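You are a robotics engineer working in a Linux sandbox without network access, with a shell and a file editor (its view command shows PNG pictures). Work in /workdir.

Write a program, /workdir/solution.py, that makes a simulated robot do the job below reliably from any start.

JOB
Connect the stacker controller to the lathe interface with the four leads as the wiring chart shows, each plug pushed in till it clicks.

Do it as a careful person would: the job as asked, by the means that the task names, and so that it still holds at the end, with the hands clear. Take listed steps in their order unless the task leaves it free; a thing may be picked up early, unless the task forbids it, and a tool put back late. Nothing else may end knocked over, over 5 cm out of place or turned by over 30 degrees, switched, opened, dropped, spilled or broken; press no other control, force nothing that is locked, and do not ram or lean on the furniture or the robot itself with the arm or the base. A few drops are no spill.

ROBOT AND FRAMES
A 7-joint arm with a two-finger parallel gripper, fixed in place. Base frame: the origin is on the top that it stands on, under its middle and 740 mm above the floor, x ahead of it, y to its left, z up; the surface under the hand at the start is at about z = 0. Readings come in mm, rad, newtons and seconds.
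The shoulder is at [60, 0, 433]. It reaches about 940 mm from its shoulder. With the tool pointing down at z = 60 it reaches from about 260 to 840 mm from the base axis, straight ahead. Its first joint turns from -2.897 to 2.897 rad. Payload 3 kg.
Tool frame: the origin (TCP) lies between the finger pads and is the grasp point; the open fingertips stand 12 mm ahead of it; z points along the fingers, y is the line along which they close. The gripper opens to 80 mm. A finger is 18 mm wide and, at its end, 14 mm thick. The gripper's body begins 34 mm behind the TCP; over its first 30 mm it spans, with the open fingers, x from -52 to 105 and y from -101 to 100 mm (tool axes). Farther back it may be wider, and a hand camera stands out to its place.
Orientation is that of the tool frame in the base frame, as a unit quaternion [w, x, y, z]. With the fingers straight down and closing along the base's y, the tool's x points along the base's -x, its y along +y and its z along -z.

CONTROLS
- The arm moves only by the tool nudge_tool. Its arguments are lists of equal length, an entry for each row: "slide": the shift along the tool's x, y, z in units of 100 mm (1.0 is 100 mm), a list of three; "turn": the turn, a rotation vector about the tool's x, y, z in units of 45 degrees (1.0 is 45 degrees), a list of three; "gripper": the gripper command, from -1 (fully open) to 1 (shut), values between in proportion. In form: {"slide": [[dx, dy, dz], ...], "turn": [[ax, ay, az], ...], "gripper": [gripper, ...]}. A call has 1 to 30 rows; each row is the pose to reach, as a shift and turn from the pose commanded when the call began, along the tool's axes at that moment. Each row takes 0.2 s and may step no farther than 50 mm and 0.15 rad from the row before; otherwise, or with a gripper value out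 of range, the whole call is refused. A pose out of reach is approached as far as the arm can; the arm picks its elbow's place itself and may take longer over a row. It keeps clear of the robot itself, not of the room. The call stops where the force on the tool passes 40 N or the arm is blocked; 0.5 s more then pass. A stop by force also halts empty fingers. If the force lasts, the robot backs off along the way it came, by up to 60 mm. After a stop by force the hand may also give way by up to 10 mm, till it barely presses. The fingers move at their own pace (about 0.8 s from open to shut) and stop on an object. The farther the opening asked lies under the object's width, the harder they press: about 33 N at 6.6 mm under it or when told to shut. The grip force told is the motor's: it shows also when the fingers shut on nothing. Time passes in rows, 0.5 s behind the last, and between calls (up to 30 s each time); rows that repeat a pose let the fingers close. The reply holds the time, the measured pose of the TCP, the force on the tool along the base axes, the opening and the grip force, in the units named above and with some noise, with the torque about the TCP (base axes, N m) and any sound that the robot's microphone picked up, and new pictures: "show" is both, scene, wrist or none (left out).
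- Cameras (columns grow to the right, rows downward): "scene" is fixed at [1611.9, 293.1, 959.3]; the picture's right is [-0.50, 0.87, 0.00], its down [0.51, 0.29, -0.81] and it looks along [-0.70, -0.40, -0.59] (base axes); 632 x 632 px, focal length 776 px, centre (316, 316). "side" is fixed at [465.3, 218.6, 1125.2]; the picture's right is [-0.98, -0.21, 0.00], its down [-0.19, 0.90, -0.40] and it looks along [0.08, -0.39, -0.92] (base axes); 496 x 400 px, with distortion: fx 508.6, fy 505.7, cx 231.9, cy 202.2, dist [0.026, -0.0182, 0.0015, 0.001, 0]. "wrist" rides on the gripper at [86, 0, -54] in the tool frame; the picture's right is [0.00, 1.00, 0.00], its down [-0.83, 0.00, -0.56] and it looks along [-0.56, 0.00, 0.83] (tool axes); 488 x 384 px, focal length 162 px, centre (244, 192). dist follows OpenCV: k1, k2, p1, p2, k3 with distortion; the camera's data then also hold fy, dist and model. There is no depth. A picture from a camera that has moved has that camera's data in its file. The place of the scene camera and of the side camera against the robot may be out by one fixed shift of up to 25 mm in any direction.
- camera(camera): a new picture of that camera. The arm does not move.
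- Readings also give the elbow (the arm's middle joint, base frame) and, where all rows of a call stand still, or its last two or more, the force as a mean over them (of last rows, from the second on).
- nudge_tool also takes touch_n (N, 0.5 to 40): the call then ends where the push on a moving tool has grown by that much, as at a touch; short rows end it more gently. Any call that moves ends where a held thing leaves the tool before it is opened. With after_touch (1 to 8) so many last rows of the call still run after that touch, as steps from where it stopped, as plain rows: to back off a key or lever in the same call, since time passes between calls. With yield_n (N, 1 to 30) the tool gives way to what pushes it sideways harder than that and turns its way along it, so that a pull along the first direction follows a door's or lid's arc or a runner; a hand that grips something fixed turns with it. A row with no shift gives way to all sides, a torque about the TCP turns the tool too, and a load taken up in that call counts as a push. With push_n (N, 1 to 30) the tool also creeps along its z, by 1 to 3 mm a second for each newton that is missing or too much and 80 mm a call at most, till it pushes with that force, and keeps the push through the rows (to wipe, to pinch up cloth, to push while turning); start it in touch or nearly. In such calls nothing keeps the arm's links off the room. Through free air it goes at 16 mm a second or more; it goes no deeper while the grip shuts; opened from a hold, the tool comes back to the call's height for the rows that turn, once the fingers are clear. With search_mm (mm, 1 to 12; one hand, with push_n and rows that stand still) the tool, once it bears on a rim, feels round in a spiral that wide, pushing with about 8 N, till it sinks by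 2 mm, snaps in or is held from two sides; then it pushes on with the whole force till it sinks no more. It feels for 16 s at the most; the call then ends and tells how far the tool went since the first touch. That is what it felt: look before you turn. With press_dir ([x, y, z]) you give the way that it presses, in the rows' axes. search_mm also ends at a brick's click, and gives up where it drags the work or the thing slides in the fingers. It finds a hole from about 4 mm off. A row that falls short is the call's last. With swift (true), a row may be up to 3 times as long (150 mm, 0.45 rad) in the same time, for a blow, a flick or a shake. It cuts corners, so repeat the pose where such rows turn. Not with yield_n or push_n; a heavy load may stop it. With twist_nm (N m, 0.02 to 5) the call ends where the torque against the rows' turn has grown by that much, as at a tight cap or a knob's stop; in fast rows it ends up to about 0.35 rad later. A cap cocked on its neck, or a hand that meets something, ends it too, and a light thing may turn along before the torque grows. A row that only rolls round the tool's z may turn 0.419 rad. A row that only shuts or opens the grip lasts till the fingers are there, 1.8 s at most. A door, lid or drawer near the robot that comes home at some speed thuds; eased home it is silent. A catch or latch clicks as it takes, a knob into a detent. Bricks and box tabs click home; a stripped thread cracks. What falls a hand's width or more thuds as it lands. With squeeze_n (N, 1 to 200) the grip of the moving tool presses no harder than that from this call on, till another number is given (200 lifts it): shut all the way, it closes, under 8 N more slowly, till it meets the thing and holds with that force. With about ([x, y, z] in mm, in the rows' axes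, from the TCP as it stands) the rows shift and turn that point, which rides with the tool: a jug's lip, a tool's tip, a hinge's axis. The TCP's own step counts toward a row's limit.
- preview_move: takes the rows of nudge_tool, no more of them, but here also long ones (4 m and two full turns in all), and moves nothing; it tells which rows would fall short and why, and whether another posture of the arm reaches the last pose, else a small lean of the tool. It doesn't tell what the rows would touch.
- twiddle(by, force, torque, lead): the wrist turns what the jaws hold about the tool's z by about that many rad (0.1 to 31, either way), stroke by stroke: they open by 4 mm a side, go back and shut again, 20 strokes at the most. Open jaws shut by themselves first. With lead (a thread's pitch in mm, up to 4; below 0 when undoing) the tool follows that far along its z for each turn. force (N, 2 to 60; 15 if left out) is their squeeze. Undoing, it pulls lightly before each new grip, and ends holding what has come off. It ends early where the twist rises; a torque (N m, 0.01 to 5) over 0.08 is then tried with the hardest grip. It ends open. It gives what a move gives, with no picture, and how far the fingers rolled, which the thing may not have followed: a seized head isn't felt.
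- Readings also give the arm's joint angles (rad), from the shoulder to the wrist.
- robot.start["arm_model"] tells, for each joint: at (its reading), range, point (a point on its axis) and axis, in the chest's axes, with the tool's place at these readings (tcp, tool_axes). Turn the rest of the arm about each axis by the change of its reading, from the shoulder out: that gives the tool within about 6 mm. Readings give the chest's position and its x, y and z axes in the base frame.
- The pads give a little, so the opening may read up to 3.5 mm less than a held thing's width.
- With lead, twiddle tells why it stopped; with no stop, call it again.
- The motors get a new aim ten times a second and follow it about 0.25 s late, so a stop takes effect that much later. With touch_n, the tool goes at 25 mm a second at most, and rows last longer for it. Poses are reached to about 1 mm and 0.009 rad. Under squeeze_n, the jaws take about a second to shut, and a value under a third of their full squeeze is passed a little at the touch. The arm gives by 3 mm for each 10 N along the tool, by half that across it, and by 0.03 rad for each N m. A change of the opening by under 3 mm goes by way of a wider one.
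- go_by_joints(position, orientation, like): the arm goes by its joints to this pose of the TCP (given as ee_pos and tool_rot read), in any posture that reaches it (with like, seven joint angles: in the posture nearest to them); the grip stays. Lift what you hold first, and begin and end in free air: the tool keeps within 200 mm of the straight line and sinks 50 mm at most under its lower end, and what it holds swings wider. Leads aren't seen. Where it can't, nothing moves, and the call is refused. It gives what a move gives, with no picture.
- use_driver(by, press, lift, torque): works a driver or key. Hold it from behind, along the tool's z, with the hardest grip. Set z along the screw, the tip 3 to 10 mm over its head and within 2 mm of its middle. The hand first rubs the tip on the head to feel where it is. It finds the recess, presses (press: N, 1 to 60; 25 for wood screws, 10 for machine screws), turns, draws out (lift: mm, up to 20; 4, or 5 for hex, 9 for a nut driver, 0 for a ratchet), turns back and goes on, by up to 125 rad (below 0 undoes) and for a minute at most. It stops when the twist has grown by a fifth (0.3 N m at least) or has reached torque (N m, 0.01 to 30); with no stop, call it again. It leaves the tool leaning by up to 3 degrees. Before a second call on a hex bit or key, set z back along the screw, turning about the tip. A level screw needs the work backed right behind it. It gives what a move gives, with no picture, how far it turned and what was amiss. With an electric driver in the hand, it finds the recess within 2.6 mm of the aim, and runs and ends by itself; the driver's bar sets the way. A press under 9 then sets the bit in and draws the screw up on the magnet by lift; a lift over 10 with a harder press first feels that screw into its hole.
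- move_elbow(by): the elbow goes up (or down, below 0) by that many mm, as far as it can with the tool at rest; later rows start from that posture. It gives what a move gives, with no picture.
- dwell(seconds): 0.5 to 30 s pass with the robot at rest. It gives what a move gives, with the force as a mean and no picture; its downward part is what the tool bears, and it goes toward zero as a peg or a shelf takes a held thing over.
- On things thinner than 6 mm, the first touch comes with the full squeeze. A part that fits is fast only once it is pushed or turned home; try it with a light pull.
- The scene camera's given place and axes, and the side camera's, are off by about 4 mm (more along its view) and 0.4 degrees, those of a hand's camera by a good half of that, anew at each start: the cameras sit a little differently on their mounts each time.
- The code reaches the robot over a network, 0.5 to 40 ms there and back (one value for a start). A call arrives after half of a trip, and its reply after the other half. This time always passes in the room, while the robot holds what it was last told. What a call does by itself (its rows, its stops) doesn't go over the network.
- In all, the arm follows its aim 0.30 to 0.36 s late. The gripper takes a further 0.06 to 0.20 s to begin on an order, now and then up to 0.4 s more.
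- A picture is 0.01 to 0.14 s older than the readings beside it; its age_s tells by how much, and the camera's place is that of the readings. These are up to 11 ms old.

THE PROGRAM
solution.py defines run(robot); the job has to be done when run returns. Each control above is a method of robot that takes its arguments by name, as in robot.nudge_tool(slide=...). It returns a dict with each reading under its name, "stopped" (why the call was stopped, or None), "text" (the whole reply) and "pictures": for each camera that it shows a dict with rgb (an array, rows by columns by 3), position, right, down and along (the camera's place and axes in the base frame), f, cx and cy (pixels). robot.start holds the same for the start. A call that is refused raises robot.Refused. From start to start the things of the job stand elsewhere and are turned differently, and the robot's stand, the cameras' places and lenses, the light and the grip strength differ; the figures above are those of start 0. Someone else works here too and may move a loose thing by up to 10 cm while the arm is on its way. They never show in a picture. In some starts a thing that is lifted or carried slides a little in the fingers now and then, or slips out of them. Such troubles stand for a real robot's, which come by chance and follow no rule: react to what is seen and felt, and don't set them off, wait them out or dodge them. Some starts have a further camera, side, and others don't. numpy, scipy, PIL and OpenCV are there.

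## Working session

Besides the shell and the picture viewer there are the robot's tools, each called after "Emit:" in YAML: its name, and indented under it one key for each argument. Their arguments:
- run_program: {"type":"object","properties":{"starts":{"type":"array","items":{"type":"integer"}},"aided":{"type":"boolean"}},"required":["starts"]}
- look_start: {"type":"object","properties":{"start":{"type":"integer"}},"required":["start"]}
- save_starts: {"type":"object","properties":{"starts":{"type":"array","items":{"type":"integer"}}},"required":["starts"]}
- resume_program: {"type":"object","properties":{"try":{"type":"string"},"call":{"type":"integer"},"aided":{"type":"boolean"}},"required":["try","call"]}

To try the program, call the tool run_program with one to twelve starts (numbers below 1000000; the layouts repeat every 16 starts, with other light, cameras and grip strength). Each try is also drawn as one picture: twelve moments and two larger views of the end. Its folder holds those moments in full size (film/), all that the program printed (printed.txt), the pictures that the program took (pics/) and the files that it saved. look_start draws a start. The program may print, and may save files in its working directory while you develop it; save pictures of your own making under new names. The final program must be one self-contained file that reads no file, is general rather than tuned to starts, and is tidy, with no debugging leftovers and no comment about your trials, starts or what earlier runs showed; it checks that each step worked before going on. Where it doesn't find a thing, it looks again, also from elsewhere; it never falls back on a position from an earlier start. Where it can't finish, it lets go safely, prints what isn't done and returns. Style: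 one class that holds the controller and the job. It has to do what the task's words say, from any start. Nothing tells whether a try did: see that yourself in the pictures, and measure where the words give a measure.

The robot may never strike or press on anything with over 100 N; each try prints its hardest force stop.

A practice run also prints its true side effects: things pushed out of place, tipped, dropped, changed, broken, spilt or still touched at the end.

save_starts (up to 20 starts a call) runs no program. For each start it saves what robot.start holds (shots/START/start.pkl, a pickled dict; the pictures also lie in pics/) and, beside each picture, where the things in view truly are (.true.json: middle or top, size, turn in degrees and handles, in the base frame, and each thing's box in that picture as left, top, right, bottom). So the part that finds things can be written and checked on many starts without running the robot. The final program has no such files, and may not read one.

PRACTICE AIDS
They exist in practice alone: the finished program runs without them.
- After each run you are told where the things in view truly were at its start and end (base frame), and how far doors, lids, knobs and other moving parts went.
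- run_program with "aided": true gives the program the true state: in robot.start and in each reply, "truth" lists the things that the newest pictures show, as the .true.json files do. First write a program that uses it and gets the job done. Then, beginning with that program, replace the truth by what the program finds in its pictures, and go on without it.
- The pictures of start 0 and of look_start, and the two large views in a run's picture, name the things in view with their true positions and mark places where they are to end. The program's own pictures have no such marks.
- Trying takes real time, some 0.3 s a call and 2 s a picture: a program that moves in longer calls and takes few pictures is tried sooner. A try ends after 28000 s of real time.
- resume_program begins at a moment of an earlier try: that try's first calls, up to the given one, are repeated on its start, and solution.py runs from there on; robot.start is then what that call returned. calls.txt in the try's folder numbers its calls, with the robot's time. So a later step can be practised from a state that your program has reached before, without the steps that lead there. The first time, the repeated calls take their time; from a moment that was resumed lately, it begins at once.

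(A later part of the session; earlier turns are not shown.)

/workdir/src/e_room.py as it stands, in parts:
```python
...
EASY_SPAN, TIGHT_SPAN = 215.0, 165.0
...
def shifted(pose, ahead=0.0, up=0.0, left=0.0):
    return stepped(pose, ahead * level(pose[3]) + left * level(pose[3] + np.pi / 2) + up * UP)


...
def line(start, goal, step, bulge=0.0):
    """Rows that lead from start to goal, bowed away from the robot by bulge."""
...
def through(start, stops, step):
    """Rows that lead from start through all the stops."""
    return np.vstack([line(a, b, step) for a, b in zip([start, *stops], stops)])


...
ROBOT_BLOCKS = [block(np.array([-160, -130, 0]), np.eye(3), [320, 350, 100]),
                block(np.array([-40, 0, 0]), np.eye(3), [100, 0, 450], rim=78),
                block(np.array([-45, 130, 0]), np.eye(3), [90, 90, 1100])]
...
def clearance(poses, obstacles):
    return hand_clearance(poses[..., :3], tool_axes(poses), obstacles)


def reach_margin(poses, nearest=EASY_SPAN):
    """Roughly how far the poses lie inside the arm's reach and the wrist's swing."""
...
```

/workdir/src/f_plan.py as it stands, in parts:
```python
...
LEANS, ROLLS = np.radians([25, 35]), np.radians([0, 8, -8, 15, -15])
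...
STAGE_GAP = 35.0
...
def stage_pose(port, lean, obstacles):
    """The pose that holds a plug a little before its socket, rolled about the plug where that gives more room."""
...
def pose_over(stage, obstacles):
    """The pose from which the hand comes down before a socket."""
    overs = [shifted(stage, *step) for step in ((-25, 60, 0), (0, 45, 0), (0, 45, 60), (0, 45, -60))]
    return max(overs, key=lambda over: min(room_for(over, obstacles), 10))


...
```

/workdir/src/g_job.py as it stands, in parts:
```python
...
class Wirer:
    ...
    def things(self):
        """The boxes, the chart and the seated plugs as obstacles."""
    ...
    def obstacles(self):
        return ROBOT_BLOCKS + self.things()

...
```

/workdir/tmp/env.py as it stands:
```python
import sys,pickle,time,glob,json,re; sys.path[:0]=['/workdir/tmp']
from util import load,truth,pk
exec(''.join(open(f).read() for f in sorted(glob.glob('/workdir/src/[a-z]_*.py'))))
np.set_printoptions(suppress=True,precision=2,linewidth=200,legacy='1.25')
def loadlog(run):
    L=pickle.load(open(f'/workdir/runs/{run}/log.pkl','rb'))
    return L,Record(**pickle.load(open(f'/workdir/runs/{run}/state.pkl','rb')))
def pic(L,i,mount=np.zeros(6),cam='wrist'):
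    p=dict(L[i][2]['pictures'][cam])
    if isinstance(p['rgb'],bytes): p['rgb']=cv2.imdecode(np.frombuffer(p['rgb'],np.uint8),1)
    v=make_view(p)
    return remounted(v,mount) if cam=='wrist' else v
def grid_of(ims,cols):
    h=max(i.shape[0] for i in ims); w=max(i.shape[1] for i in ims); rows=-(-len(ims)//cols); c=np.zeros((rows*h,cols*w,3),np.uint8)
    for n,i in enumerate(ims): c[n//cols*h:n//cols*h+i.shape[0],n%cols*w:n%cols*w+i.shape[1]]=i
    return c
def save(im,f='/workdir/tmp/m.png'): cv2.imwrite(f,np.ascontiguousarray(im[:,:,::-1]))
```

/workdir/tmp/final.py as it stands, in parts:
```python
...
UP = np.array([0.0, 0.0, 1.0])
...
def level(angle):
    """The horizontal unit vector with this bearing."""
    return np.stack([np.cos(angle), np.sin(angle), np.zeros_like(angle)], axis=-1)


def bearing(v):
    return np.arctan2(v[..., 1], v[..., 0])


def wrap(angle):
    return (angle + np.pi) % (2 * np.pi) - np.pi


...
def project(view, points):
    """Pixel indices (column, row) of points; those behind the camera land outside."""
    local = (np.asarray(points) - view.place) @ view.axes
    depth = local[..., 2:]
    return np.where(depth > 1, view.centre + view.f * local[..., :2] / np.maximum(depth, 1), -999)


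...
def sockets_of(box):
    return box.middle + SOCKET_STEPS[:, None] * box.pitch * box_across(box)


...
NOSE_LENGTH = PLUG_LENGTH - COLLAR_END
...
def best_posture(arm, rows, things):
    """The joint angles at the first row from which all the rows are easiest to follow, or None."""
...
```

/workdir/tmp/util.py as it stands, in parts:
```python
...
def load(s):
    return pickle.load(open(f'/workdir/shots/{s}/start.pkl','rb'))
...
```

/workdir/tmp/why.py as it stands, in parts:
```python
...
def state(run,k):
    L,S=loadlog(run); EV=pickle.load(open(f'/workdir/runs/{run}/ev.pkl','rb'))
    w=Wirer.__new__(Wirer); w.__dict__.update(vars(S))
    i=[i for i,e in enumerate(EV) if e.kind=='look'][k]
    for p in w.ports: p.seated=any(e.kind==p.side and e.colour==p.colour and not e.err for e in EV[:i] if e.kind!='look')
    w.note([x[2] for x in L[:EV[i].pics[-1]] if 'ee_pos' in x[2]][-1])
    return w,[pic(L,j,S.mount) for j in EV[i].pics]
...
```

View /workdir/tmp/m.png

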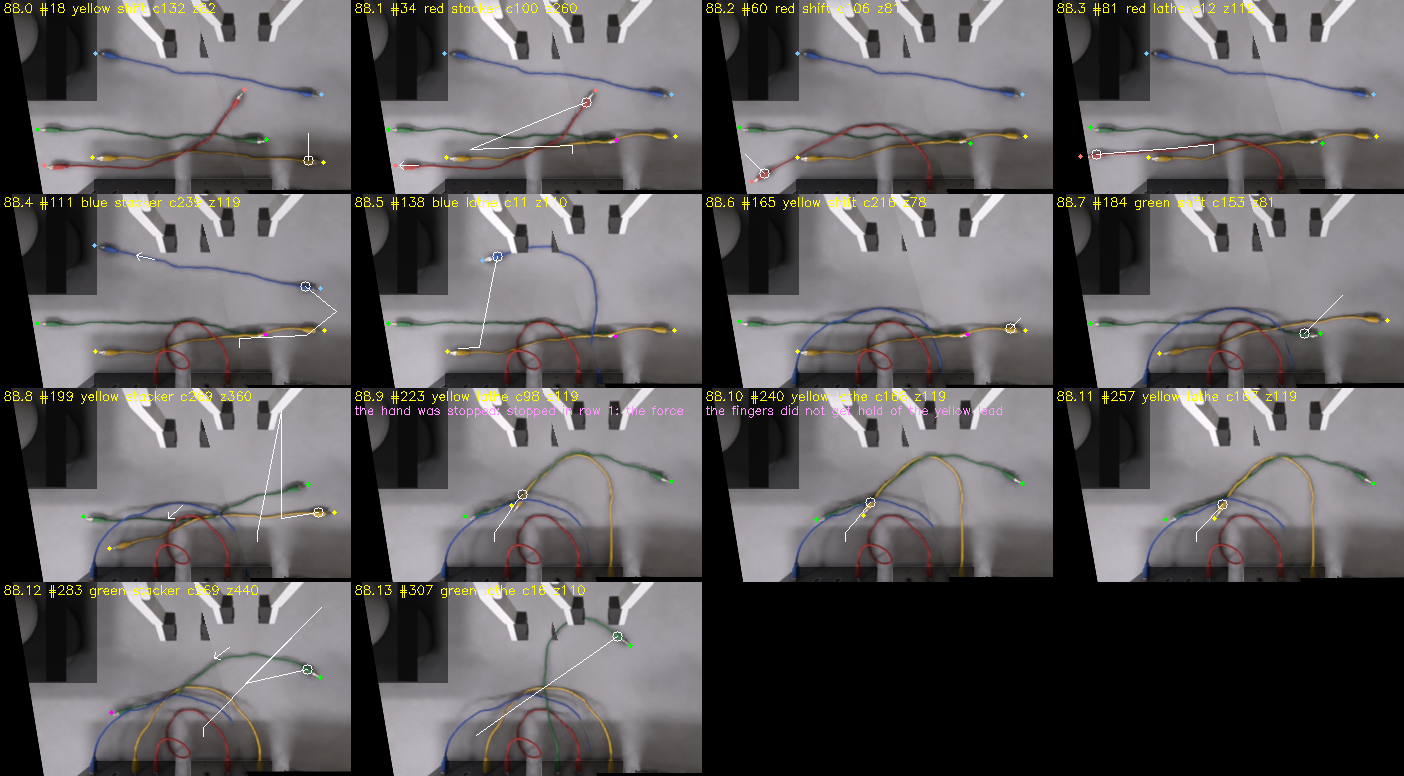

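```bash
cd /workdir && grep -H "^! take.*passed its limit\|^   #.*passed its limit" runs/0[23]*/log.txt | cut -c1-200 | head -20; python3 - <<'E'
exec(open('/workdir/tmp/env.py').read())
import glob
for d in sorted(glob.glob('/workdir/runs/0[23]*_start*')):
    try: L=pickle.load(open(d+'/log.pkl','rb'))
    except Exception: continue
    for i,(n,k,o) in enumerate(L):
        if 'passed its limit' in str(o.get('stopped')): print(d[-12:],i,o['stopped'][:80])
L,S=loadlog('039_start88')
ims=[cv2.resize(pic(L,i).rgb[60:330,110:380],None,fx=2,fy=2) for i in (231,)]
j=[i for i in range(243,275) if L[i][0]=='camera']; print(j)
ims+=[cv2.resize(pic(L,i).rgb[60:330,110:380],None,fx=2,fy=2) for i in (248,)if L[i][0]=='camera']
save(grid_of(ims,2))
E
```

```text
runs/020_start10/log.txt:   #20 nudge 3 {'touch_n': 15} t 64.3 [137.4, -270.2, 16.9] F [0.1, -0.2, 0.9] w 0.2 j [-1.2  0.7  0.2  2.6 -1.6  0.9  0.2]  stopped in row 2: the force on the tool passed its
runs/021_start15/log.txt:   #28 nudge 7 {'touch_n': 3} t 59.3 [264.1, -80.5, 17.1] F [-0.4, -0.5, 0.0] w 22.0 j [-0.1  0.7 -0.2  2.7 -1.5  0.2  0.5]  stopped in row 7: the force on the tool passed its
runs/039_start88/log.txt:   #236 nudge 3  t 697.7 [366.4, -165.7, 24.5] F [-0.7, 0.3, 0.9] w 12.9 j [-0.4  0.7 -0.1  2.5 -1.4  0.4 -0. ]  stopped in row 1: the force on the tool passed its limit at 40
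runs/039_start88/log.txt:! take the hand was stopped: stopped in row 1: the force on the tool passed its limit at 40 N (the readings are from after the stop); the commanded pose is now the measured on
/020_start10 20 stopped in row 2: the force on the tool passed its limit at 40 N (the readings a
/021_start15 28 stopped in row 7: the force on the tool passed its limit at 40 N (the readings a
/039_start88 236 stopped in row 1: the force on the tool passed its limit at 40 N (the readings a
[244, 246, 248, 257, 259, 261, 263, 265, 272]
```

View /workdir/tmp/m.png

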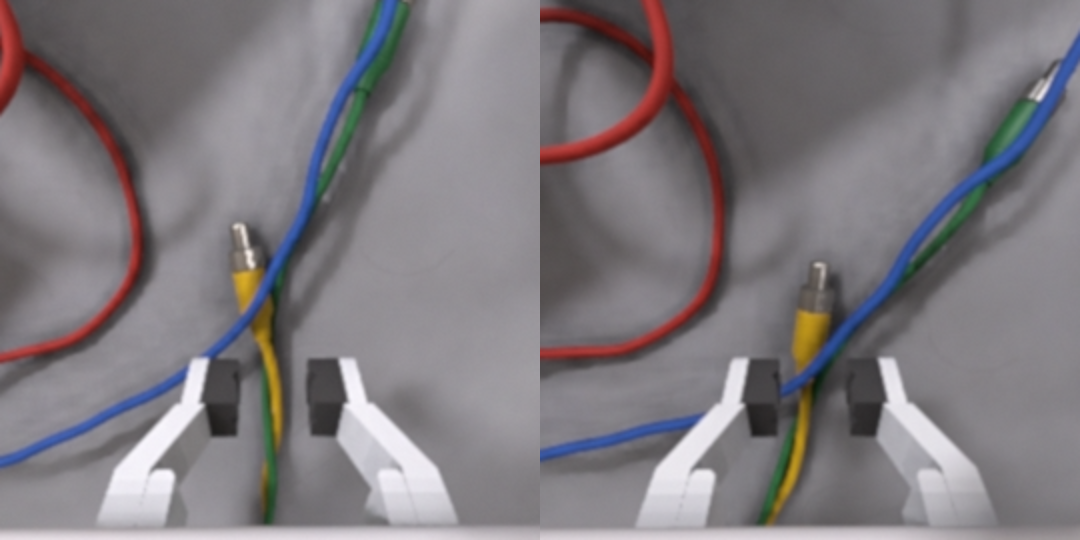

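Emit:
run_program:
  starts: [98,99,100,101,102,103,104,105,106,107,108,109]

```text
start 98: the program ran to its end; ended at 871 s after 296 calls; force stops 0; side effects: none; picture: runs/040_start98/film.png
truly, at the start (base frame, mm): yellow lead middle [401.0, -244.0, 3.0]; yellow plug middle [686.0, -233.0, 7.0], turned -86.0 degrees; yellow plug middle [117.0, -255.0, 7.0], turned -86.0 degrees; blue lead middle [361.0, -168.0, 3.0]; blue plug middle [644.0, -153.0, 7.0], turned -78.0 degrees; blue plug middle [78.0, -165.0, 7.0], turned -89.0 degrees; red lead middle [342.0, -344.0, 3.0]; red plug middle [626.0, -356.0, 7.0], turned -92.0 degrees; red plug middle [57.0, -331.0, 7.0], turned -91.0 degrees; green lead middle [385.0, -205.0, 7.0]; green plug middle [650.0, -114.0, 7.0], turned 116.0 degrees; green plug middle [108.0, -212.0, 7.0], turned -104.0 degrees
truly, at the end (base frame, mm): yellow lead middle [397.0, -257.0, 22.0]; yellow plug middle [560.0, -385.0, 50.0], turned -48.0 degrees; yellow plug middle [240.0, -385.0, 50.0], turned 130.0 degrees; blue lead middle [330.0, -266.0, 36.0]; blue plug middle [510.0, -384.0, 49.0], turned -79.0 degrees; blue plug middle [140.0, -384.0, 50.0], turned 106.0 degrees; red lead middle [352.0, -240.0, 28.0]; red plug middle [460.0, -384.0, 49.0], turned -180.0 degrees; red plug middle [290.0, -384.0, 49.0], turned 128.0 degrees; green lead middle [319.0, -247.0, 27.0]; green plug middle [410.0, -384.0, 51.0], turned 0.0 degrees; green plug middle [190.0, -385.0, 50.0], turned 0.0 degrees
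Trying again: the lead slipped out of the fingers.
All four leads are connected as the chart shows.
steps 14
real 844 calls 296

start 99: the program ran to its end; ended at 590 s after 220 calls; force stops 0; side effects: none; picture: runs/040_start99/film.png
truly, at the start (base frame, mm): yellow lead middle [455.0, -315.0, 3.0]; yellow plug middle [739.0, -304.0, 7.0], turned -87.0 degrees; yellow plug middle [171.0, -326.0, 7.0], turned -86.0 degrees; blue lead middle [515.0, -64.0, 3.0]; blue plug middle [799.0, -54.0, 7.0], turned -87.0 degrees; blue plug middle [230.0, -74.0, 7.0], turned -87.0 degrees; red lead middle [322.0, -304.0, 3.0]; red plug middle [606.0, -292.0, 7.0], turned -87.0 degrees; red plug middle [37.0, -316.0, 7.0], turned -86.0 degrees; green lead middle [449.0, -153.0, 3.0]; green plug middle [732.0, -122.0, 7.0], turned -82.0 degrees; green plug middle [166.0, -185.0, 7.0], turned -83.0 degrees
truly, at the end (base frame, mm): yellow lead middle [445.0, -208.0, 20.0]; yellow plug middle [610.0, -335.0, 50.0], turned -26.0 degrees; yellow plug middle [290.0, -335.0, 50.0], turned 36.0 degrees; blue lead middle [374.0, -218.0, 29.0]; blue plug middle [560.0, -335.0, 50.0], turned -12.0 degrees; blue plug middle [190.0, -335.0, 50.0], turned 161.0 degrees; red lead middle [407.0, -191.0, 23.0]; red plug middle [510.0, -335.0, 50.0], turned -26.0 degrees; red plug middle [340.0, -335.0, 50.0], turned 176.0 degrees; green lead middle [375.0, -197.0, 25.0]; green plug middle [460.0, -335.0, 50.0], turned 0.0 degrees; green plug middle [240.0, -335.0, 50.0], turned -179.0 degrees
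All four leads are connected as the chart shows.
steps 9
real 613 calls 220

start 100: the program ran to its end; ended at 855 s after 284 calls; force stops 0; side effects: none; picture: runs/040_start100/film.png
truly, at the start (base frame, mm): yellow lead middle [434.0, -309.0, 4.0]; yellow plug middle [712.0, -327.0, 7.0], turned -83.0 degrees; yellow plug middle [155.0, -275.0, 7.0], turned -88.0 degrees; blue lead middle [405.0, -129.0, 3.0]; blue plug middle [689.0, -108.0, 7.0], turned -85.0 degrees; blue plug middle [121.0, -150.0, 7.0], turned -85.0 degrees; red lead middle [408.0, -286.0, 3.0]; red plug middle [683.0, -247.0, 7.0], turned -92.0 degrees; red plug middle [135.0, -332.0, 7.0], turned -94.0 degrees; green lead middle [283.0, -181.0, 3.0]; green plug middle [562.0, -127.0, 7.0], turned -66.0 degrees; green plug middle [4.0, -236.0, 7.0], turned -78.0 degrees
truly, at the end (base frame, mm): yellow lead middle [401.0, -256.0, 23.0]; yellow plug middle [560.0, -385.0, 50.0], turned -173.0 degrees; yellow plug middle [240.0, -384.0, 50.0], turned 155.0 degrees; blue lead middle [328.0, -267.0, 30.0]; blue plug middle [510.0, -384.0, 49.0], turned -82.0 degrees; blue plug middle [140.0, -384.0, 49.0], turned 89.0 degrees; red lead middle [385.0, -240.0, 21.0]; red plug middle [460.0, -385.0, 50.0], turned -62.0 degrees; red plug middle [290.0, -385.0, 50.0], turned 180.0 degrees; green lead middle [303.0, -246.0, 22.0]; green plug middle [410.0, -384.0, 49.0], turned -86.0 degrees; green plug middle [190.0, -385.0, 50.0], turned -143.0 degrees
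Trying again: the lead slipped out of the fingers.
All four leads are connected as the chart shows.
steps 13
real 888 calls 284

start 101: the program ran to its end; ended at 643 s after 232 calls; force stops 0; side effects: none; picture: runs/040_start101/film.png
truly, at the start (base frame, mm): yellow lead middle [350.0, -206.0, 3.0]; yellow plug middle [634.0, -190.0, 7.0], turned -86.0 degrees; yellow plug middle [66.0, -221.0, 7.0], turned -85.0 degrees; blue lead middle [572.0, -9.0, 3.0]; blue plug middle [855.0, 20.0, 7.0], turned -83.0 degrees; blue plug middle [289.0, -39.0, 7.0], turned -83.0 degrees; red lead middle [552.0, -238.0, 3.0]; red plug middle [836.0, -234.0, 7.0], turned -88.0 degrees; red plug middle [267.0, -242.0, 7.0], turned -88.0 degrees; green lead middle [554.0, -109.0, 3.0]; green plug middle [837.0, -82.0, 7.0], turned -83.0 degrees; green plug middle [270.0, -137.0, 7.0], turned -83.0 degrees
truly, at the end (base frame, mm): yellow lead middle [501.0, -155.0, 25.0]; yellow plug middle [660.0, -285.0, 50.0], turned -119.0 degrees; yellow plug middle [340.0, -284.0, 49.0], turned 80.0 degrees; blue lead middle [426.0, -168.0, 29.0]; blue plug middle [610.0, -285.0, 50.0], turned 23.0 degrees; blue plug middle [240.0, -285.0, 50.0], turned 134.0 degrees; red lead middle [478.0, -140.0, 19.0]; red plug middle [560.0, -284.0, 49.0], turned -109.0 degrees; red plug middle [390.0, -285.0, 50.0], turned 64.0 degrees; green lead middle [401.0, -146.0, 21.0]; green plug middle [510.0, -285.0, 50.0], turned -158.0 degrees; green plug middle [290.0, -285.0, 50.0], turned 158.0 degrees
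Trying again: the fingers landed on something.
All four leads are connected as the chart shows.
steps 11
real 687 calls 232

start 102: the program ran to its end; ended at 884 s after 305 calls; force stops 0; side effects: none; picture: runs/040_start102/film.png
truly, at the start (base frame, mm): yellow lead middle [569.0, -138.0, 3.0]; yellow plug middle [842.0, -194.0, 7.0], turned -95.0 degrees; yellow plug middle [294.0, -98.0, 7.0], turned -84.0 degrees; blue lead middle [458.0, 39.0, 3.0]; blue plug middle [743.0, 41.0, 7.0], turned -89.0 degrees; blue plug middle [174.0, 37.0, 7.0], turned -89.0 degrees; red lead middle [415.0, -152.0, 4.0]; red plug middle [698.0, -123.0, 7.0], turned -93.0 degrees; red plug middle [131.0, -171.0, 7.0], turned -82.0 degrees; green lead middle [472.0, -49.0, 3.0]; green plug middle [756.0, -56.0, 7.0], turned -90.0 degrees; green plug middle [187.0, -44.0, 7.0], turned -90.0 degrees
truly, at the end (base frame, mm): yellow lead middle [513.0, -110.0, 23.0]; yellow plug middle [660.0, -235.0, 50.0], turned 157.0 degrees; yellow plug middle [340.0, -235.0, 50.0], turned 179.0 degrees; blue lead middle [427.0, -119.0, 24.0]; blue plug middle [610.0, -235.0, 50.0], turned -158.0 degrees; blue plug middle [240.0, -235.0, 50.0], turned 2.0 degrees; red lead middle [492.0, -92.0, 24.0]; red plug middle [560.0, -235.0, 50.0], turned -7.0 degrees; red plug middle [390.0, -235.0, 50.0], turned -130.0 degrees; green lead middle [399.0, -96.0, 22.0]; green plug middle [510.0, -235.0, 50.0], turned -14.0 degrees; green plug middle [290.0, -235.0, 50.0], turned 28.0 degrees
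Trying again: the fingers did not get hold of the red lead.
Trying again: the fingers landed on something.
Trying again: the fingers landed on something.
Trying again: the fingers landed on something.
Trying again: the lead caught on something.
All four leads are connected as the chart shows.
steps 14
real 913 calls 305

start 103: the program ran to its end; ended at 778 s after 272 calls; force stops 0; side effects: none; picture: runs/040_start103/film.png
truly, at the start (base frame, mm): yellow lead middle [444.0, -225.0, 3.0]; yellow plug middle [729.0, -221.0, 7.0], turned -88.0 degrees; yellow plug middle [160.0, -228.0, 7.0], turned -88.0 degrees; blue lead middle [525.0, 11.0, 3.0]; blue plug middle [805.0, -37.0, 7.0], turned -99.0 degrees; blue plug middle [244.0, 59.0, 7.0], turned -99.0 degrees; red lead middle [508.0, -106.0, 3.0]; red plug middle [792.0, -120.0, 7.0], turned -92.0 degrees; red plug middle [224.0, -91.0, 7.0], turned -92.0 degrees; green lead middle [336.0, -144.0, 3.0]; green plug middle [621.0, -133.0, 7.0], turned -86.0 degrees
truly, at the end (base frame, mm): yellow lead middle [451.0, -107.0, 21.0]; yellow plug middle [610.0, -235.0, 50.0], turned -11.0 degrees; yellow plug middle [290.0, -235.0, 50.0], turned 179.0 degrees; blue lead middle [376.0, -119.0, 23.0]; blue plug middle [560.0, -235.0, 50.0], turned -46.0 degrees; blue plug middle [190.0, -234.0, 49.0], turned 12.0 degrees; red lead middle [436.0, -90.0, 23.0]; red plug middle [510.0, -235.0, 49.0], turned -78.0 degrees; red plug middle [340.0, -235.0, 50.0], turned 99.0 degrees; green lead middle [310.0, -114.0, 39.0]; green plug middle [460.0, -235.0, 50.0], turned 64.0 degrees; green plug middle [240.0, -235.0, 50.0], turned 53.0 degrees
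All four leads are connected as the chart shows.
steps 10
real 770 calls 272

start 104: the program ran to its end; ended at 902 s after 308 calls; force stops 0; side effects: none; picture: runs/040_start104/film.png
truly, at the start (base frame, mm): yellow lead middle [472.0, -287.0, 3.0]; yellow plug middle [756.0, -301.0, 7.0], turned -93.0 degrees; yellow plug middle [189.0, -290.0, 7.0], turned -89.0 degrees; blue lead middle [472.0, -58.0, 3.0]; blue plug middle [752.0, -113.0, 7.0], turned -100.0 degrees; blue plug middle [193.0, -4.0, 7.0], turned -100.0 degrees; red lead middle [327.0, -278.0, 5.0]; red plug middle [552.0, -131.0, 7.0], turned -42.0 degrees; red plug middle [52.0, -314.0, 7.0], turned -88.0 degrees; green lead middle [318.0, -225.0, 3.0]; green plug middle [602.0, -241.0, 7.0], turned -92.0 degrees; green plug middle [34.0, -211.0, 7.0], turned -92.0 degrees
truly, at the end (base frame, mm): yellow lead middle [449.0, -207.0, 21.0]; yellow plug middle [610.0, -335.0, 50.0], turned -9.0 degrees; yellow plug middle [290.0, -334.0, 50.0], turned 124.0 degrees; blue lead middle [379.0, -221.0, 24.0]; blue plug middle [560.0, -335.0, 50.0], turned -7.0 degrees; blue plug middle [190.0, -335.0, 50.0], turned 15.0 degrees; red lead middle [482.0, -255.0, 22.0]; red plug middle [510.0, -334.0, 49.0], turned 180.0 degrees; red plug middle [340.0, -334.0, 50.0], turned 138.0 degrees; green lead middle [352.0, -199.0, 22.0]; green plug middle [460.0, -335.0, 50.0], turned -10.0 degrees; green plug middle [240.0, -335.0, 50.0], turned -137.0 degrees
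Trying again: the lead slipped out of the fingers.
All four leads are connected as the chart shows.
steps 13
real 953 calls 308

start 105: the program ran to its end; ended at 758 s after 291 calls; force stops 0; side effects: none; picture: runs/040_start105/film.png
truly, at the start (base frame, mm): yellow lead middle [470.0, -247.0, 4.0]; yellow plug middle [749.0, -295.0, 7.0], turned -91.0 degrees; yellow plug middle [191.0, -207.0, 7.0], turned -88.0 degrees; blue lead middle [492.0, -106.0, 3.0]; blue plug middle [776.0, -95.0, 7.0], turned -87.0 degrees; blue plug middle [207.0, -116.0, 7.0], turned -87.0 degrees; red lead middle [500.0, -201.0, 4.0]; red plug middle [782.0, -183.0, 7.0], turned -81.0 degrees; red plug middle [233.0, -152.0, 7.0], turned 179.0 degrees; green lead middle [371.0, -249.0, 5.0]; green plug middle [643.0, -176.0, 8.0], turned -155.0 degrees; green plug middle [89.0, -260.0, 7.0], turned -94.0 degrees
truly, at the end (base frame, mm): yellow lead middle [465.0, -210.0, 25.0]; yellow plug middle [610.0, -335.0, 50.0], turned -120.0 degrees; yellow plug middle [290.0, -334.0, 50.0], turned 179.0 degrees; blue lead middle [379.0, -220.0, 27.0]; blue plug middle [560.0, -335.0, 50.0], turned -44.0 degrees; blue plug middle [189.0, -334.0, 50.0], turned 160.0 degrees; red lead middle [470.0, -204.0, 25.0]; red plug middle [510.0, -335.0, 50.0], turned -1.0 degrees; red plug middle [340.0, -335.0, 50.0], turned 175.0 degrees; green lead middle [385.0, -227.0, 20.0]; green plug middle [460.0, -335.0, 50.0], turned -180.0 degrees; green plug middle [240.0, -335.0, 50.0], turned 162.0 degrees
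Trying again: the fingers landed on something.
All four leads are connected as the chart shows.
steps 13
real 829 calls 291

start 106: the program ran to its end; ended at 678 s after 270 calls; force stops 0; side effects: none; picture: runs/040_start106/film.png
truly, at the start (base frame, mm): yellow lead middle [362.0, -455.0, 3.0]; yellow plug middle [554.0, -665.0, 7.0], turned -137.0 degrees; yellow plug middle [170.0, -244.0, 7.0], turned -136.0 degrees; blue lead middle [473.0, -378.0, 5.0]; blue plug middle [644.0, -597.0, 7.0], turned 58.0 degrees; blue plug middle [313.0, -149.0, 7.0], turned -130.0 degrees; red lead middle [255.0, -435.0, 3.0]; red plug middle [450.0, -642.0, 7.0], turned -136.0 degrees; red plug middle [61.0, -227.0, 7.0], turned -136.0 degrees; green lead middle [425.0, -331.0, 3.0]; green plug middle [655.0, -499.0, 7.0], turned -122.0 degrees; green plug middle [197.0, -161.0, 7.0], turned -125.0 degrees
truly, at the end (base frame, mm): yellow lead middle [347.0, -426.0, 21.0]; yellow plug middle [372.0, -632.0, 50.0], turned 44.0 degrees; yellow plug middle [145.0, -406.0, 50.0], turned 8.0 degrees; blue lead middle [287.0, -384.0, 29.0]; blue plug middle [336.0, -597.0, 50.0], turned -45.0 degrees; blue plug middle [75.0, -336.0, 50.0], turned -45.0 degrees; red lead middle [348.0, -404.0, 21.0]; red plug middle [301.0, -561.0, 49.0], turned 137.0 degrees; red plug middle [181.0, -441.0, 50.0], turned -109.0 degrees; green lead middle [285.0, -347.0, 25.0]; green plug middle [266.0, -526.0, 50.0], turned -133.0 degrees; green plug middle [110.0, -371.0, 50.0], turned 26.0 degrees
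Trying again: the lead slipped out of the fingers.
Trying again: the lead slipped out of the fingers.
All four leads are connected as the chart shows.
steps 12
real 650 calls 270

start 107: the program ran to its end; ended at 730 s after 259 calls; force stops 0; side effects: none; picture: runs/040_start107/film.png
truly, at the start (base frame, mm): yellow lead middle [566.0, -119.0, 3.0]; yellow plug middle [846.0, -73.0, 7.0], turned -82.0 degrees; yellow plug middle [283.0, -156.0, 7.0], turned -80.0 degrees; blue lead middle [606.0, -35.0, 5.0]; blue plug middle [885.0, -28.0, 7.0], turned 101.0 degrees; blue plug middle [347.0, 56.0, 7.0], turned -127.0 degrees; red lead middle [506.0, -96.0, 4.0]; red plug middle [788.0, -122.0, 7.0], turned -94.0 degrees; red plug middle [224.0, -71.0, 7.0], turned -96.0 degrees; green lead middle [573.0, 30.0, 3.0]; green plug middle [854.0, 81.0, 7.0], turned -76.0 degrees; green plug middle [295.0, -31.0, 7.0], turned -78.0 degrees
truly, at the end (base frame, mm): yellow lead middle [594.0, -58.0, 21.0]; yellow plug middle [760.0, -185.0, 50.0], turned -87.0 degrees; yellow plug middle [440.0, -184.0, 50.0], turned -91.0 degrees; blue lead middle [535.0, -72.0, 25.0]; blue plug middle [710.0, -185.0, 50.0], turned -140.0 degrees; blue plug middle [340.0, -185.0, 50.0], turned 180.0 degrees; red lead middle [587.0, -42.0, 43.0]; red plug middle [660.0, -185.0, 50.0], turned 180.0 degrees; red plug middle [490.0, -185.0, 50.0], turned 180.0 degrees; green lead middle [494.0, -46.0, 24.0]; green plug middle [609.0, -184.0, 50.0], turned 14.0 degrees; green plug middle [390.0, -185.0, 50.0], turned 1.0 degrees
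Trying again: the fingers did not get hold of the yellow lead.
All four leads are connected as the chart shows.
steps 11
real 764 calls 259

start 108: the program ran to its end; ended at 833 s after 284 calls; force stops 0; side effects: none; picture: runs/040_start108/film.png
truly, at the start (base frame, mm): yellow lead middle [509.0, -228.0, 4.0]; yellow plug middle [792.0, -219.0, 7.0], turned -85.0 degrees; yellow plug middle [226.0, -228.0, 7.0], turned -91.0 degrees; blue lead middle [399.0, -163.0, 6.0]; blue plug middle [680.0, -116.0, 7.0], turned -85.0 degrees; blue plug middle [117.0, -195.0, 7.0], turned 89.0 degrees; red lead middle [583.0, -224.0, 3.0]; red plug middle [856.0, -157.0, 7.0], turned -78.0 degrees; red plug middle [309.0, -279.0, 7.0], turned -87.0 degrees; green lead middle [419.0, -179.0, 3.0]; green plug middle [700.0, -167.0, 7.0], turned -78.0 degrees; green plug middle [139.0, -158.0, 7.0], turned -90.0 degrees
truly, at the end (base frame, mm): yellow lead middle [506.0, -208.0, 22.0]; yellow plug middle [660.0, -335.0, 50.0], turned -74.0 degrees; yellow plug middle [340.0, -334.0, 49.0], turned 98.0 degrees; blue lead middle [425.0, -227.0, 30.0]; blue plug middle [610.0, -335.0, 50.0], turned 180.0 degrees; blue plug middle [240.0, -334.0, 51.0], turned 180.0 degrees; red lead middle [464.0, -189.0, 20.0]; red plug middle [560.0, -334.0, 49.0], turned -79.0 degrees; red plug middle [390.0, -335.0, 50.0], turned 18.0 degrees; green lead middle [425.0, -202.0, 23.0]; green plug middle [510.0, -334.0, 51.0], turned 22.0 degrees; green plug middle [290.0, -335.0, 50.0], turned 102.0 degrees
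All four leads are connected as the chart shows.
steps 12
real 912 calls 284

start 109: the program ran to its end; ended at 652 s after 237 calls; force stops 0; side effects: none; picture: runs/040_start109/film.png
truly, at the start (base frame, mm): yellow lead middle [367.0, -250.0, 3.0]; yellow plug middle [648.0, -206.0, 7.0], turned -80.0 degrees; yellow plug middle [85.0, -293.0, 7.0], turned -80.0 degrees; blue lead middle [552.0, -188.0, 3.0]; blue plug middle [832.0, -149.0, 7.0], turned -84.0 degrees; blue plug middle [274.0, -236.0, 7.0], turned -84.0 degrees; red lead middle [534.0, -283.0, 3.0]; red plug middle [815.0, -244.0, 7.0], turned -81.0 degrees; red plug middle [252.0, -322.0, 7.0], turned -81.0 degrees; green lead middle [520.0, -184.0, 4.0]; green plug middle [804.0, -200.0, 7.0], turned -91.0 degrees; green plug middle [238.0, -173.0, 7.0], turned -89.0 degrees
truly, at the end (base frame, mm): yellow lead middle [488.0, -208.0, 22.0]; yellow plug middle [660.0, -335.0, 49.0], turned -178.0 degrees; yellow plug middle [340.0, -335.0, 50.0], turned 139.0 degrees; blue lead middle [427.0, -217.0, 32.0]; blue plug middle [610.0, -335.0, 50.0], turned 10.0 degrees; blue plug middle [240.0, -335.0, 50.0], turned -136.0 degrees; red lead middle [446.0, -194.0, 23.0]; red plug middle [560.0, -335.0, 50.0], turned -143.0 degrees; red plug middle [390.0, -334.0, 51.0], turned -178.0 degrees; green lead middle [410.0, -196.0, 22.0]; green plug middle [510.0, -335.0, 50.0], turned -169.0 degrees; green plug middle [290.0, -335.0, 50.0], turned 167.0 degrees
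Trying again: the fingers landed on something.
All four leads are connected as the chart shows.
steps 10
real 721 calls 237
```

```bash
cd /workdir; python3 - <<'E'
exec(open('/workdir/tmp/env.py').read())
import glob,collections
for d in sorted(glob.glob('/workdir/runs/03[89]_start*')+glob.glob('/workdir/runs/040_start*')):
    L=pickle.load(open(d+'/log.pkl','rb')); S=Record(**pickle.load(open(d+'/state.pkl','rb')))
    seq=''; clicked=collections.Counter(); fmax=0
    for n,k,o in L:
        h=str(o.get('heard') or '')
        if 'ft_force' in o: fmax=max(fmax,np.linalg.norm(o['ft_force']))
        if h:
            p=min(range(8),key=lambda i:np.linalg.norm(S.ports[i].hole+30*level(S.ports[i].facing)-o['ee_pos']))
            for wd in re.findall('snap|pop|thud|click',h):
                seq+=' '+wd[0]+(str(p) if wd!='thud' else '')
                if wd=='snap': clicked[p]+=1
    gaps=[float(x) for x in re.findall(r'= gap_at (-?[\d.]+)',open(d+'/log.txt').read())][-8:]
    print(d[-8:],'ALL' if len(clicked)==8 else 'MISSING',seq,'| gaps',min(gaps),max(gaps),'F',round(fmax))
E
```

```text
_start74 ALL  s5 s4 s1 s0 s3 s2 s6 s7 | gaps 0.57 1.29 F 25
_start75 ALL  s0 s1 s5 s7 s6 s2 s3 s4 | gaps 0.39 1.79 F 24
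_start76 ALL  s1 s0 s4 s5 s2 s3 s7 s6 | gaps 0.21 1.33 F 23
_start77 ALL  s4 s5 s1 s0 s7 s6 s2 s3 | gaps 0.77 1.5 F 22
_start78 ALL  s0 s1 s2 s3 s6 s7 s4 p4 s4 s5 | gaps 0.55 1.17 F 22
_start79 ALL  s1 s0 s4 s5 s2 s3 s6 s7 | gaps 0.9 1.45 F 23
_start80 ALL  s5 s4 s1 s0 s2 s3 s6 s7 | gaps 0.37 1.28 F 21
_start81 ALL  s1 s0 s4 s5 s3 s2 s6 s7 | gaps 0.65 1.74 F 25
_start82 ALL  s5 s4 s1 s0 s2 s3 s6 s7 | gaps 0.75 1.25 F 22
_start83 ALL  s0 s1 s5 s4 s2 s3 s6 s7 | gaps 0.74 1.21 F 21
_start84 ALL  s1 s0 s4 s5 s2 s3 s7 s6 | gaps 0.57 1.21 F 22
_start85 ALL  s4 s5 s7 s6 s2 s3 s0 s1 | gaps 0.45 1.5 F 30
_start86 ALL  s0 s1 s2 s3 s6 s7 s4 s5 | gaps 0.52 1.87 F 24
_start87 ALL  s0 s1 s2 s3 s6 s7 s4 s5 | gaps 0.76 1.91 F 24
_start88 ALL  s4 s5 s2 s3 s0 s1 s6 s7 | gaps 0.85 1.44 F 29
_start89 ALL  s1 s0 s7 s2 s3 s4 s6 s5 | gaps 0.46 1.76 F 30
_start90 ALL  s5 s4 s1 s0 s3 s2 s6 s7 | gaps 0.58 2.03 F 23
_start91 ALL  s0 s1 s5 s4 s7 s6 s2 s3 | gaps 0.87 1.79 F 31
_start92 ALL  s0 s1 s4 s5 s2 s3 s6 s7 | gaps 0.86 1.43 F 28
_start93 ALL  s1 s0 s7 s6 s4 s5 s2 s3 | gaps 1.02 1.67 F 22
_start94 ALL  s0 s1 s2 s3 s6 s7 s4 s5 | gaps 1.01 2.08 F 23
_start95 ALL  s1 s0 s4 s5 s2 s3 s6 s7 | gaps 0.01 1.51 F 29
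_start96 ALL  s5 s4 s1 s0 s2 s3 s6 s7 | gaps 0.3 1.0 F 27
_start97 ALL  s1 s0 s4 s5 s3 s2 s6 s7 | gaps 0.33 1.34 F 31
start100 ALL  s1 s0 s4 s5 s6 s7 s2 s3 | gaps 0.83 1.89 F 24
start101 ALL  s4 s5 s7 s6 s2 s3 s0 s1 | gaps 0.6 1.66 F 22
start102 ALL  s0 s1 s2 s3 s6 s7 s4 s5 | gaps 0.64 1.38 F 32
start103 ALL  s0 s1 s2 s3 s6 s7 s4 s5 | gaps 1.15 1.71 F 23
start104 ALL  s5 s4 s2 s3 s0 s1 s6 s7 | gaps 0.55 1.14 F 25
start105 ALL  s0 s1 s7 s6 s4 s5 s2 s3 | gaps -0.05 1.23 F 27
start106 ALL  s5 s4 s1 s0 s3 s2 s7 s6 | gaps 1.08 2.07 F 25
start107 ALL  s0 s1 s2 s3 s7 s6 s5 s4 | gaps 0.61 1.06 F 25
start108 ALL  s0 s1 s4 s5 s7 s6 s3 s2 | gaps 0.63 1.49 F 22
start109 ALL  s4 s5 s1 s0 s7 s6 s2 s3 | gaps 0.92 1.85 F 22
_start98 ALL  s5 s4 s1 s0 s6 s7 s2 s3 | gaps 0.52 1.92 F 24
_start99 ALL  s0 s1 s5 s4 s2 s3 s6 s7 | gaps 0.54 1.25 F 23
```

```bash
cd /workdir && head -c 1800 tmp/t_layouts.py; python3 - <<'E'
exec(open('/workdir/tmp/env.py').read())
import glob
for s in range(86,102):
    d=glob.glob(f'/workdir/runs/0[34]*_start{s}')[0]; S=Record(**pickle.load(open(d+'/state.pkl','rb'))); b=S.bench
    L=pickle.load(open(d+'/log.pkl','rb')); st=L[0][2]
    print(s%16,b.middle[:2].round(),'along',round(np.degrees(bearing(b.along))),'out',round(np.degrees(bearing(b.out))),'u0',round(b.middle@b.along),'v0',round(b.middle@b.out),'chart',np.round([(S.chart.foot-b.middle)@b.along,(S.chart.foot-b.middle)@b.out]),round(np.degrees(wrap(S.chart.facing-bearing(b.out)))),'cam',np.round(st['pictures']['scene']['position']),st['ee_pos'],list(st['pictures']))
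E
```

```text
exec(open('/workdir/tmp/env.py').read())
ims=[]
for s in range(16):
    run=f'011_start{s}' if s in (0,1,7,8,10,11,12,13,14,15) else f'010_start{s}'
    if s==9: continue
    L,S=loadlog(run); b=S.bench; n=np.cross(UP,b.along); step=2.5
    w=Wirer.__new__(Wirer); w.__dict__.update(vars(S)); obs=w.obstacles()
    grid=plane_grid(b.middle+120*b.out+5*UP-50*b.along,b.along,-n,1180,560,step)
    px=lambda q:(int(((np.r_[q[:2],0]-grid[0,0])@b.along)/step),int(((np.r_[q[:2],0]-grid[0,0])@-n)/step))
    ids=[i for i,x in enumerate(L) if x[0]=='camera'][-2:]
    V=[pic(L,i,S.mount) for i in ids]; d=[np.linalg.norm(grid-v.place,axis=2) for v in V]
    im=np.where((d[0]<d[1])[...,None],sample(V[0],V[0].rgb,grid),sample(V[1],V[1].rgb,grid)).copy()
    im[distance_to(grid,obs)<0]=(90,70,70)
    for l in S.leads:
        for p in l.plugs:
            g=plug_grasp(p); c,r=clearance(g,obs),reach_margin(g)
            if min(c,r)<15: cv2.putText(im,f'c{c:.0f}' if c<r else f'r{r:.0f}',px(p.rear+55*p.axis-20*b.along),0,.42,(255,255,255),1)
    cv2.putText(im,f'{s}',(3,14),0,.5,(255,255,0),1); ims.append(im)
save(grid_of(ims,3))
6 [ 451. -251.] along 0 out 90 u0 451 v0 -251 chart [ 493. -128.] 2 cam [1268.  387. 1288.] [309.3, -411.0, 305.7] ['scene', 'wrist', 'side']
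7 [ 399. -249.] along 0 out 90 u0 399 v0 -249 chart [482. -81.] 10 cam [1024.  608.  737.] [429.6, -225.2, 354.5] ['scene', 'wrist', 'side']
8 [ 401. -350.] along 0 out 90 u0 401 v0 -351 chart [508. -54.] -5 cam [1579.  411.  872.] [462.5, -165.9, 369.0] ['scene', 'wrist', 'side']
9 [ 400. -349.] along 0 out 90 u0 401 v0 -348 chart [ 487. -137.] 6 cam [1478.  514.  920.] [429.3, -225.9, 315.8] ['scene', 'wrist', 'side']
10 [ 211. -495.] along -45 out 45 u0 499 v0 -202 chart [484. -62.] 3 cam [1164. -471.  864.] [124.0, -461.2, 365.5] ['scene', 'wrist', 'side']
11 [ 550. -200.] along 0 out 90 u0 549 v0 -199 chart [497. -96.] 5 cam [1213.  431.  937.] [478.9, -76.8, 329.8] ['scene', 'wrist', 'side']
12 [ 451. -350.] along 0 out 90 u0 451 v0 -350 chart [ 479. -112.] 4 cam [1325.  149.  806.] [428.9, 122.4, 318.7] ['scene', 'wrist', 'side']
13 [ 450. -349.] along 0 out 90 u0 450 v0 -349 chart [509. -61.] 4 cam [1065.  306.  961.] [422.7, -119.8, 353.1] ['scene', 'wrist', 'side']
14 [565.  71.] along 45 out 135 u0 450 v0 -349 chart [ 478. -106.] -5 cam [ 579. 1057.  878.] [427.9, 244.4, 344.0] ['scene', 'wrist', 'side']
15 [529. 106.] along 45 out 135 u0 449 v0 -299 chart [498. -66.] 7 cam [ 527. 1150.  772.] [346.3, 360.0, 308.1] ['scene', 'wrist', 'side']
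0 [ 450. -351.] along 0 out 90 u0 450 v0 -350 chart [482. -73.] -5 cam [1464.  182. 1175.] [382.5, -119.2, 388.0] ['scene', 'wrist', 'side']
1 [401. 400.] along 90 out -180 u0 399 v0 -401 chart [499. -52.] -8 cam [-141. 1266.  811.] [210.3, 391.0, 313.9] ['scene', 'wrist', 'side']
2 [ 349. -401.] along 0 out 90 u0 350 v0 -400 chart [ 484. -110.] 2 cam [1659.  679. 1163.] [126.5, -389.6, 284.6] ['scene', 'wrist', 'side']
3 [ 399. -351.] along 0 out 90 u0 400 v0 -351 chart [ 480. -113.] 5 cam [1134.  213.  928.] [464.9, -37.0, 354.8] ['scene', 'wrist', 'side']
4 [ 350. -401.] along 0 out 90 u0 350 v0 -400 chart [ 493. -125.] 0 cam [1393.  344. 1077.] [469.3, -113.2, 377.9] ['scene', 'wrist', 'side']
5 [ 451. -300.] along 0 out 90 u0 451 v0 -300 chart [484. -88.] 12 cam [1464.  673.  842.] [418.3, -172.5, 376.3] ['scene', 'wrist', 'side']
```

```bash
cd /workdir && cat > tmp/t_feas.py <<'E'
exec(open('/workdir/tmp/env.py').read())
L,S=loadlog('039_start96')
def world(rot,u0,v0):
    a=np.radians(rot); al,out=level(a),level(a+np.pi/2); mid=u0*al+v0*out
    w=Wirer.__new__(Wirer); w.arm=S.arm
    w.bench=Record(middle=mid,along=al,out=out)
    w.boxes=[Record(middle=mid+d*al+50*UP,facing=a+np.pi/2,pitch=50.) for d in (-135,135)]
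    w.chart=Record(foot=mid+490*al-90*out,facing=a+np.pi/2)
    w.ports=[Record(hole=h,facing=b.facing,roll=0.,seated=False) for b in w.boxes for h in sockets_of(b)[::-1]]
    return w
for rot in (0,90,-90,135):
    print('rot',rot)
    for v0 in (-150,-200,-250,-300,-350,-400,-450):
        row=[]
        for u0 in (300,350,400,450,500,550,600):
            w=world(rot,u0,v0); s=''
            for p in (w.ports[0],w.ports[1],w.ports[6],w.ports[7]):
                for q in w.ports: q.seated=q is not p
                obs=w.obstacles(); ok=''
                for lean in LEANS:
                    st=stage_pose(p,lean,obs); ov=pose_over(st,obs); home=shifted(st,ahead=STAGE_GAP+NOSE_LENGTH)
                    rows=through(ov,[ov,st,shifted(st,ahead=STAGE_GAP+2*NOSE_LENGTH)],40)
                    if reach_margin(np.array([ov,st]),TIGHT_SPAN).min()<0: ok=ok or 'r'
                    elif clearance(np.array([ov,st,home]),obs).min()<2: ok=ok or 'c'
                    elif best_posture(w.arm,rows,w.things()) is None: ok=ok or 'p'
                    else: ok='.'; break
                s+=ok
            row.append(s)
        print('  v0',v0,' '.join(row))
E
time python3 tmp/t_feas.py
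```

```text
rot 0
  v0 -150 rr.. rc.. cc.. c... .... .... ....
  v0 -200 rc.. cc.. cc.. c... .... .... ....
  v0 -250 rc.. c... .... .... .... .... ....
  v0 -300 c... .... .... .... .... .... ....
  v0 -350 p... .... .... .... .... .... ....
  v0 -400 .... .... .... .... .... .... ...r
  v0 -450 .... .... .... .... .... .... ...r
rot 90
  v0 -150 rc.. cc.. cc.. cc.. c... .... ...r
  v0 -200 cc.. cc.. cc.. cc.. c... .... ...r
  v0 -250 rc.. cc.. cc.. cc.. c... .... ...r
  v0 -300 c... .... .... .... .... .... ...r
  v0 -350 .... .... .... .... .... .... ...r
  v0 -400 .... .... .... .... .... .... ...r
  v0 -450 .... .... .... .... .... ...r ..rr
rot -90
  v0 -150 rc.. cc.. c... .... .... .... ...r
  v0 -200 cc.. cc.. c... .... .... .... ...r
  v0 -250 cc.. cc.. c... .... .... .... ...r
  v0 -300 c... .... .... .... .... ...p ..pr
  v0 -350 .... .... .... .... .... ...r ..rr
  v0 -400 p... .... .... .... .... ...r ..rr
  v0 -450 p... .... .... .... ...r ..rr ..rr
rot 135
  v0 -150 cc.. cc.. cc.. cc.. cc.. c..r ..rr
  v0 -200 cc.. cc.. cc.. cc.. c... ...r ..rr
  v0 -250 cc.. cc.. cc.. c... .... ...r ..rr
  v0 -300 cc.. cc.. cc.. c... .... ...r ..rr
  v0 -350 cc.. cc.. c... .... .... ...r ..rr
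  v0 -400 .c.. c... .... .... .... ...r ..rr
  v0 -450 .... .... .... .... ...r ..rr ..rr
real	0m10.351s
user	0m10.487s
sys	0m0.056s
```

```bash
cd /workdir && cat > tmp/t_stand2.py <<'E'
exec(open('/workdir/tmp/env.py').read())
ims=[]
def draw(im,v,b,k,off):
    c=np.array([[i,j,l] for i in (-1,1) for j in (-1,1) for l in (-1,1)])
    P=b.middle+(c*(b.half+np.array([b.rim,b.rim,0])))@b.axes.T; uv=(project(v,P)-off)*k
    for i in range(8):
        for j in range(i):
            if np.abs(c[i]-c[j]).sum()==2: cv2.line(im,tuple(uv[i].astype(int)),tuple(uv[j].astype(int)),(255,0,255),1)
for run in ('039_start96','039_start97','039_start94','039_start90','039_start87','039_start91'):
    L,S=loadlog(run); v=pic(L,0,cam='scene'); c=project(v,np.array([0,30,90.])).astype(int); off=np.clip(c-[95,85],0,632-190)
    k=2.4; im=cv2.resize(v.rgb[off[1]:off[1]+170,off[0]:off[0]+190],None,fx=k,fy=k,interpolation=cv2.INTER_CUBIC)
    for b in ROBOT_BLOCKS: draw(im,v,b,k,off)
    ims.append(im)
save(grid_of(ims,3))
E
python3 tmp/t_stand2.py
```

```text
(no output)
```

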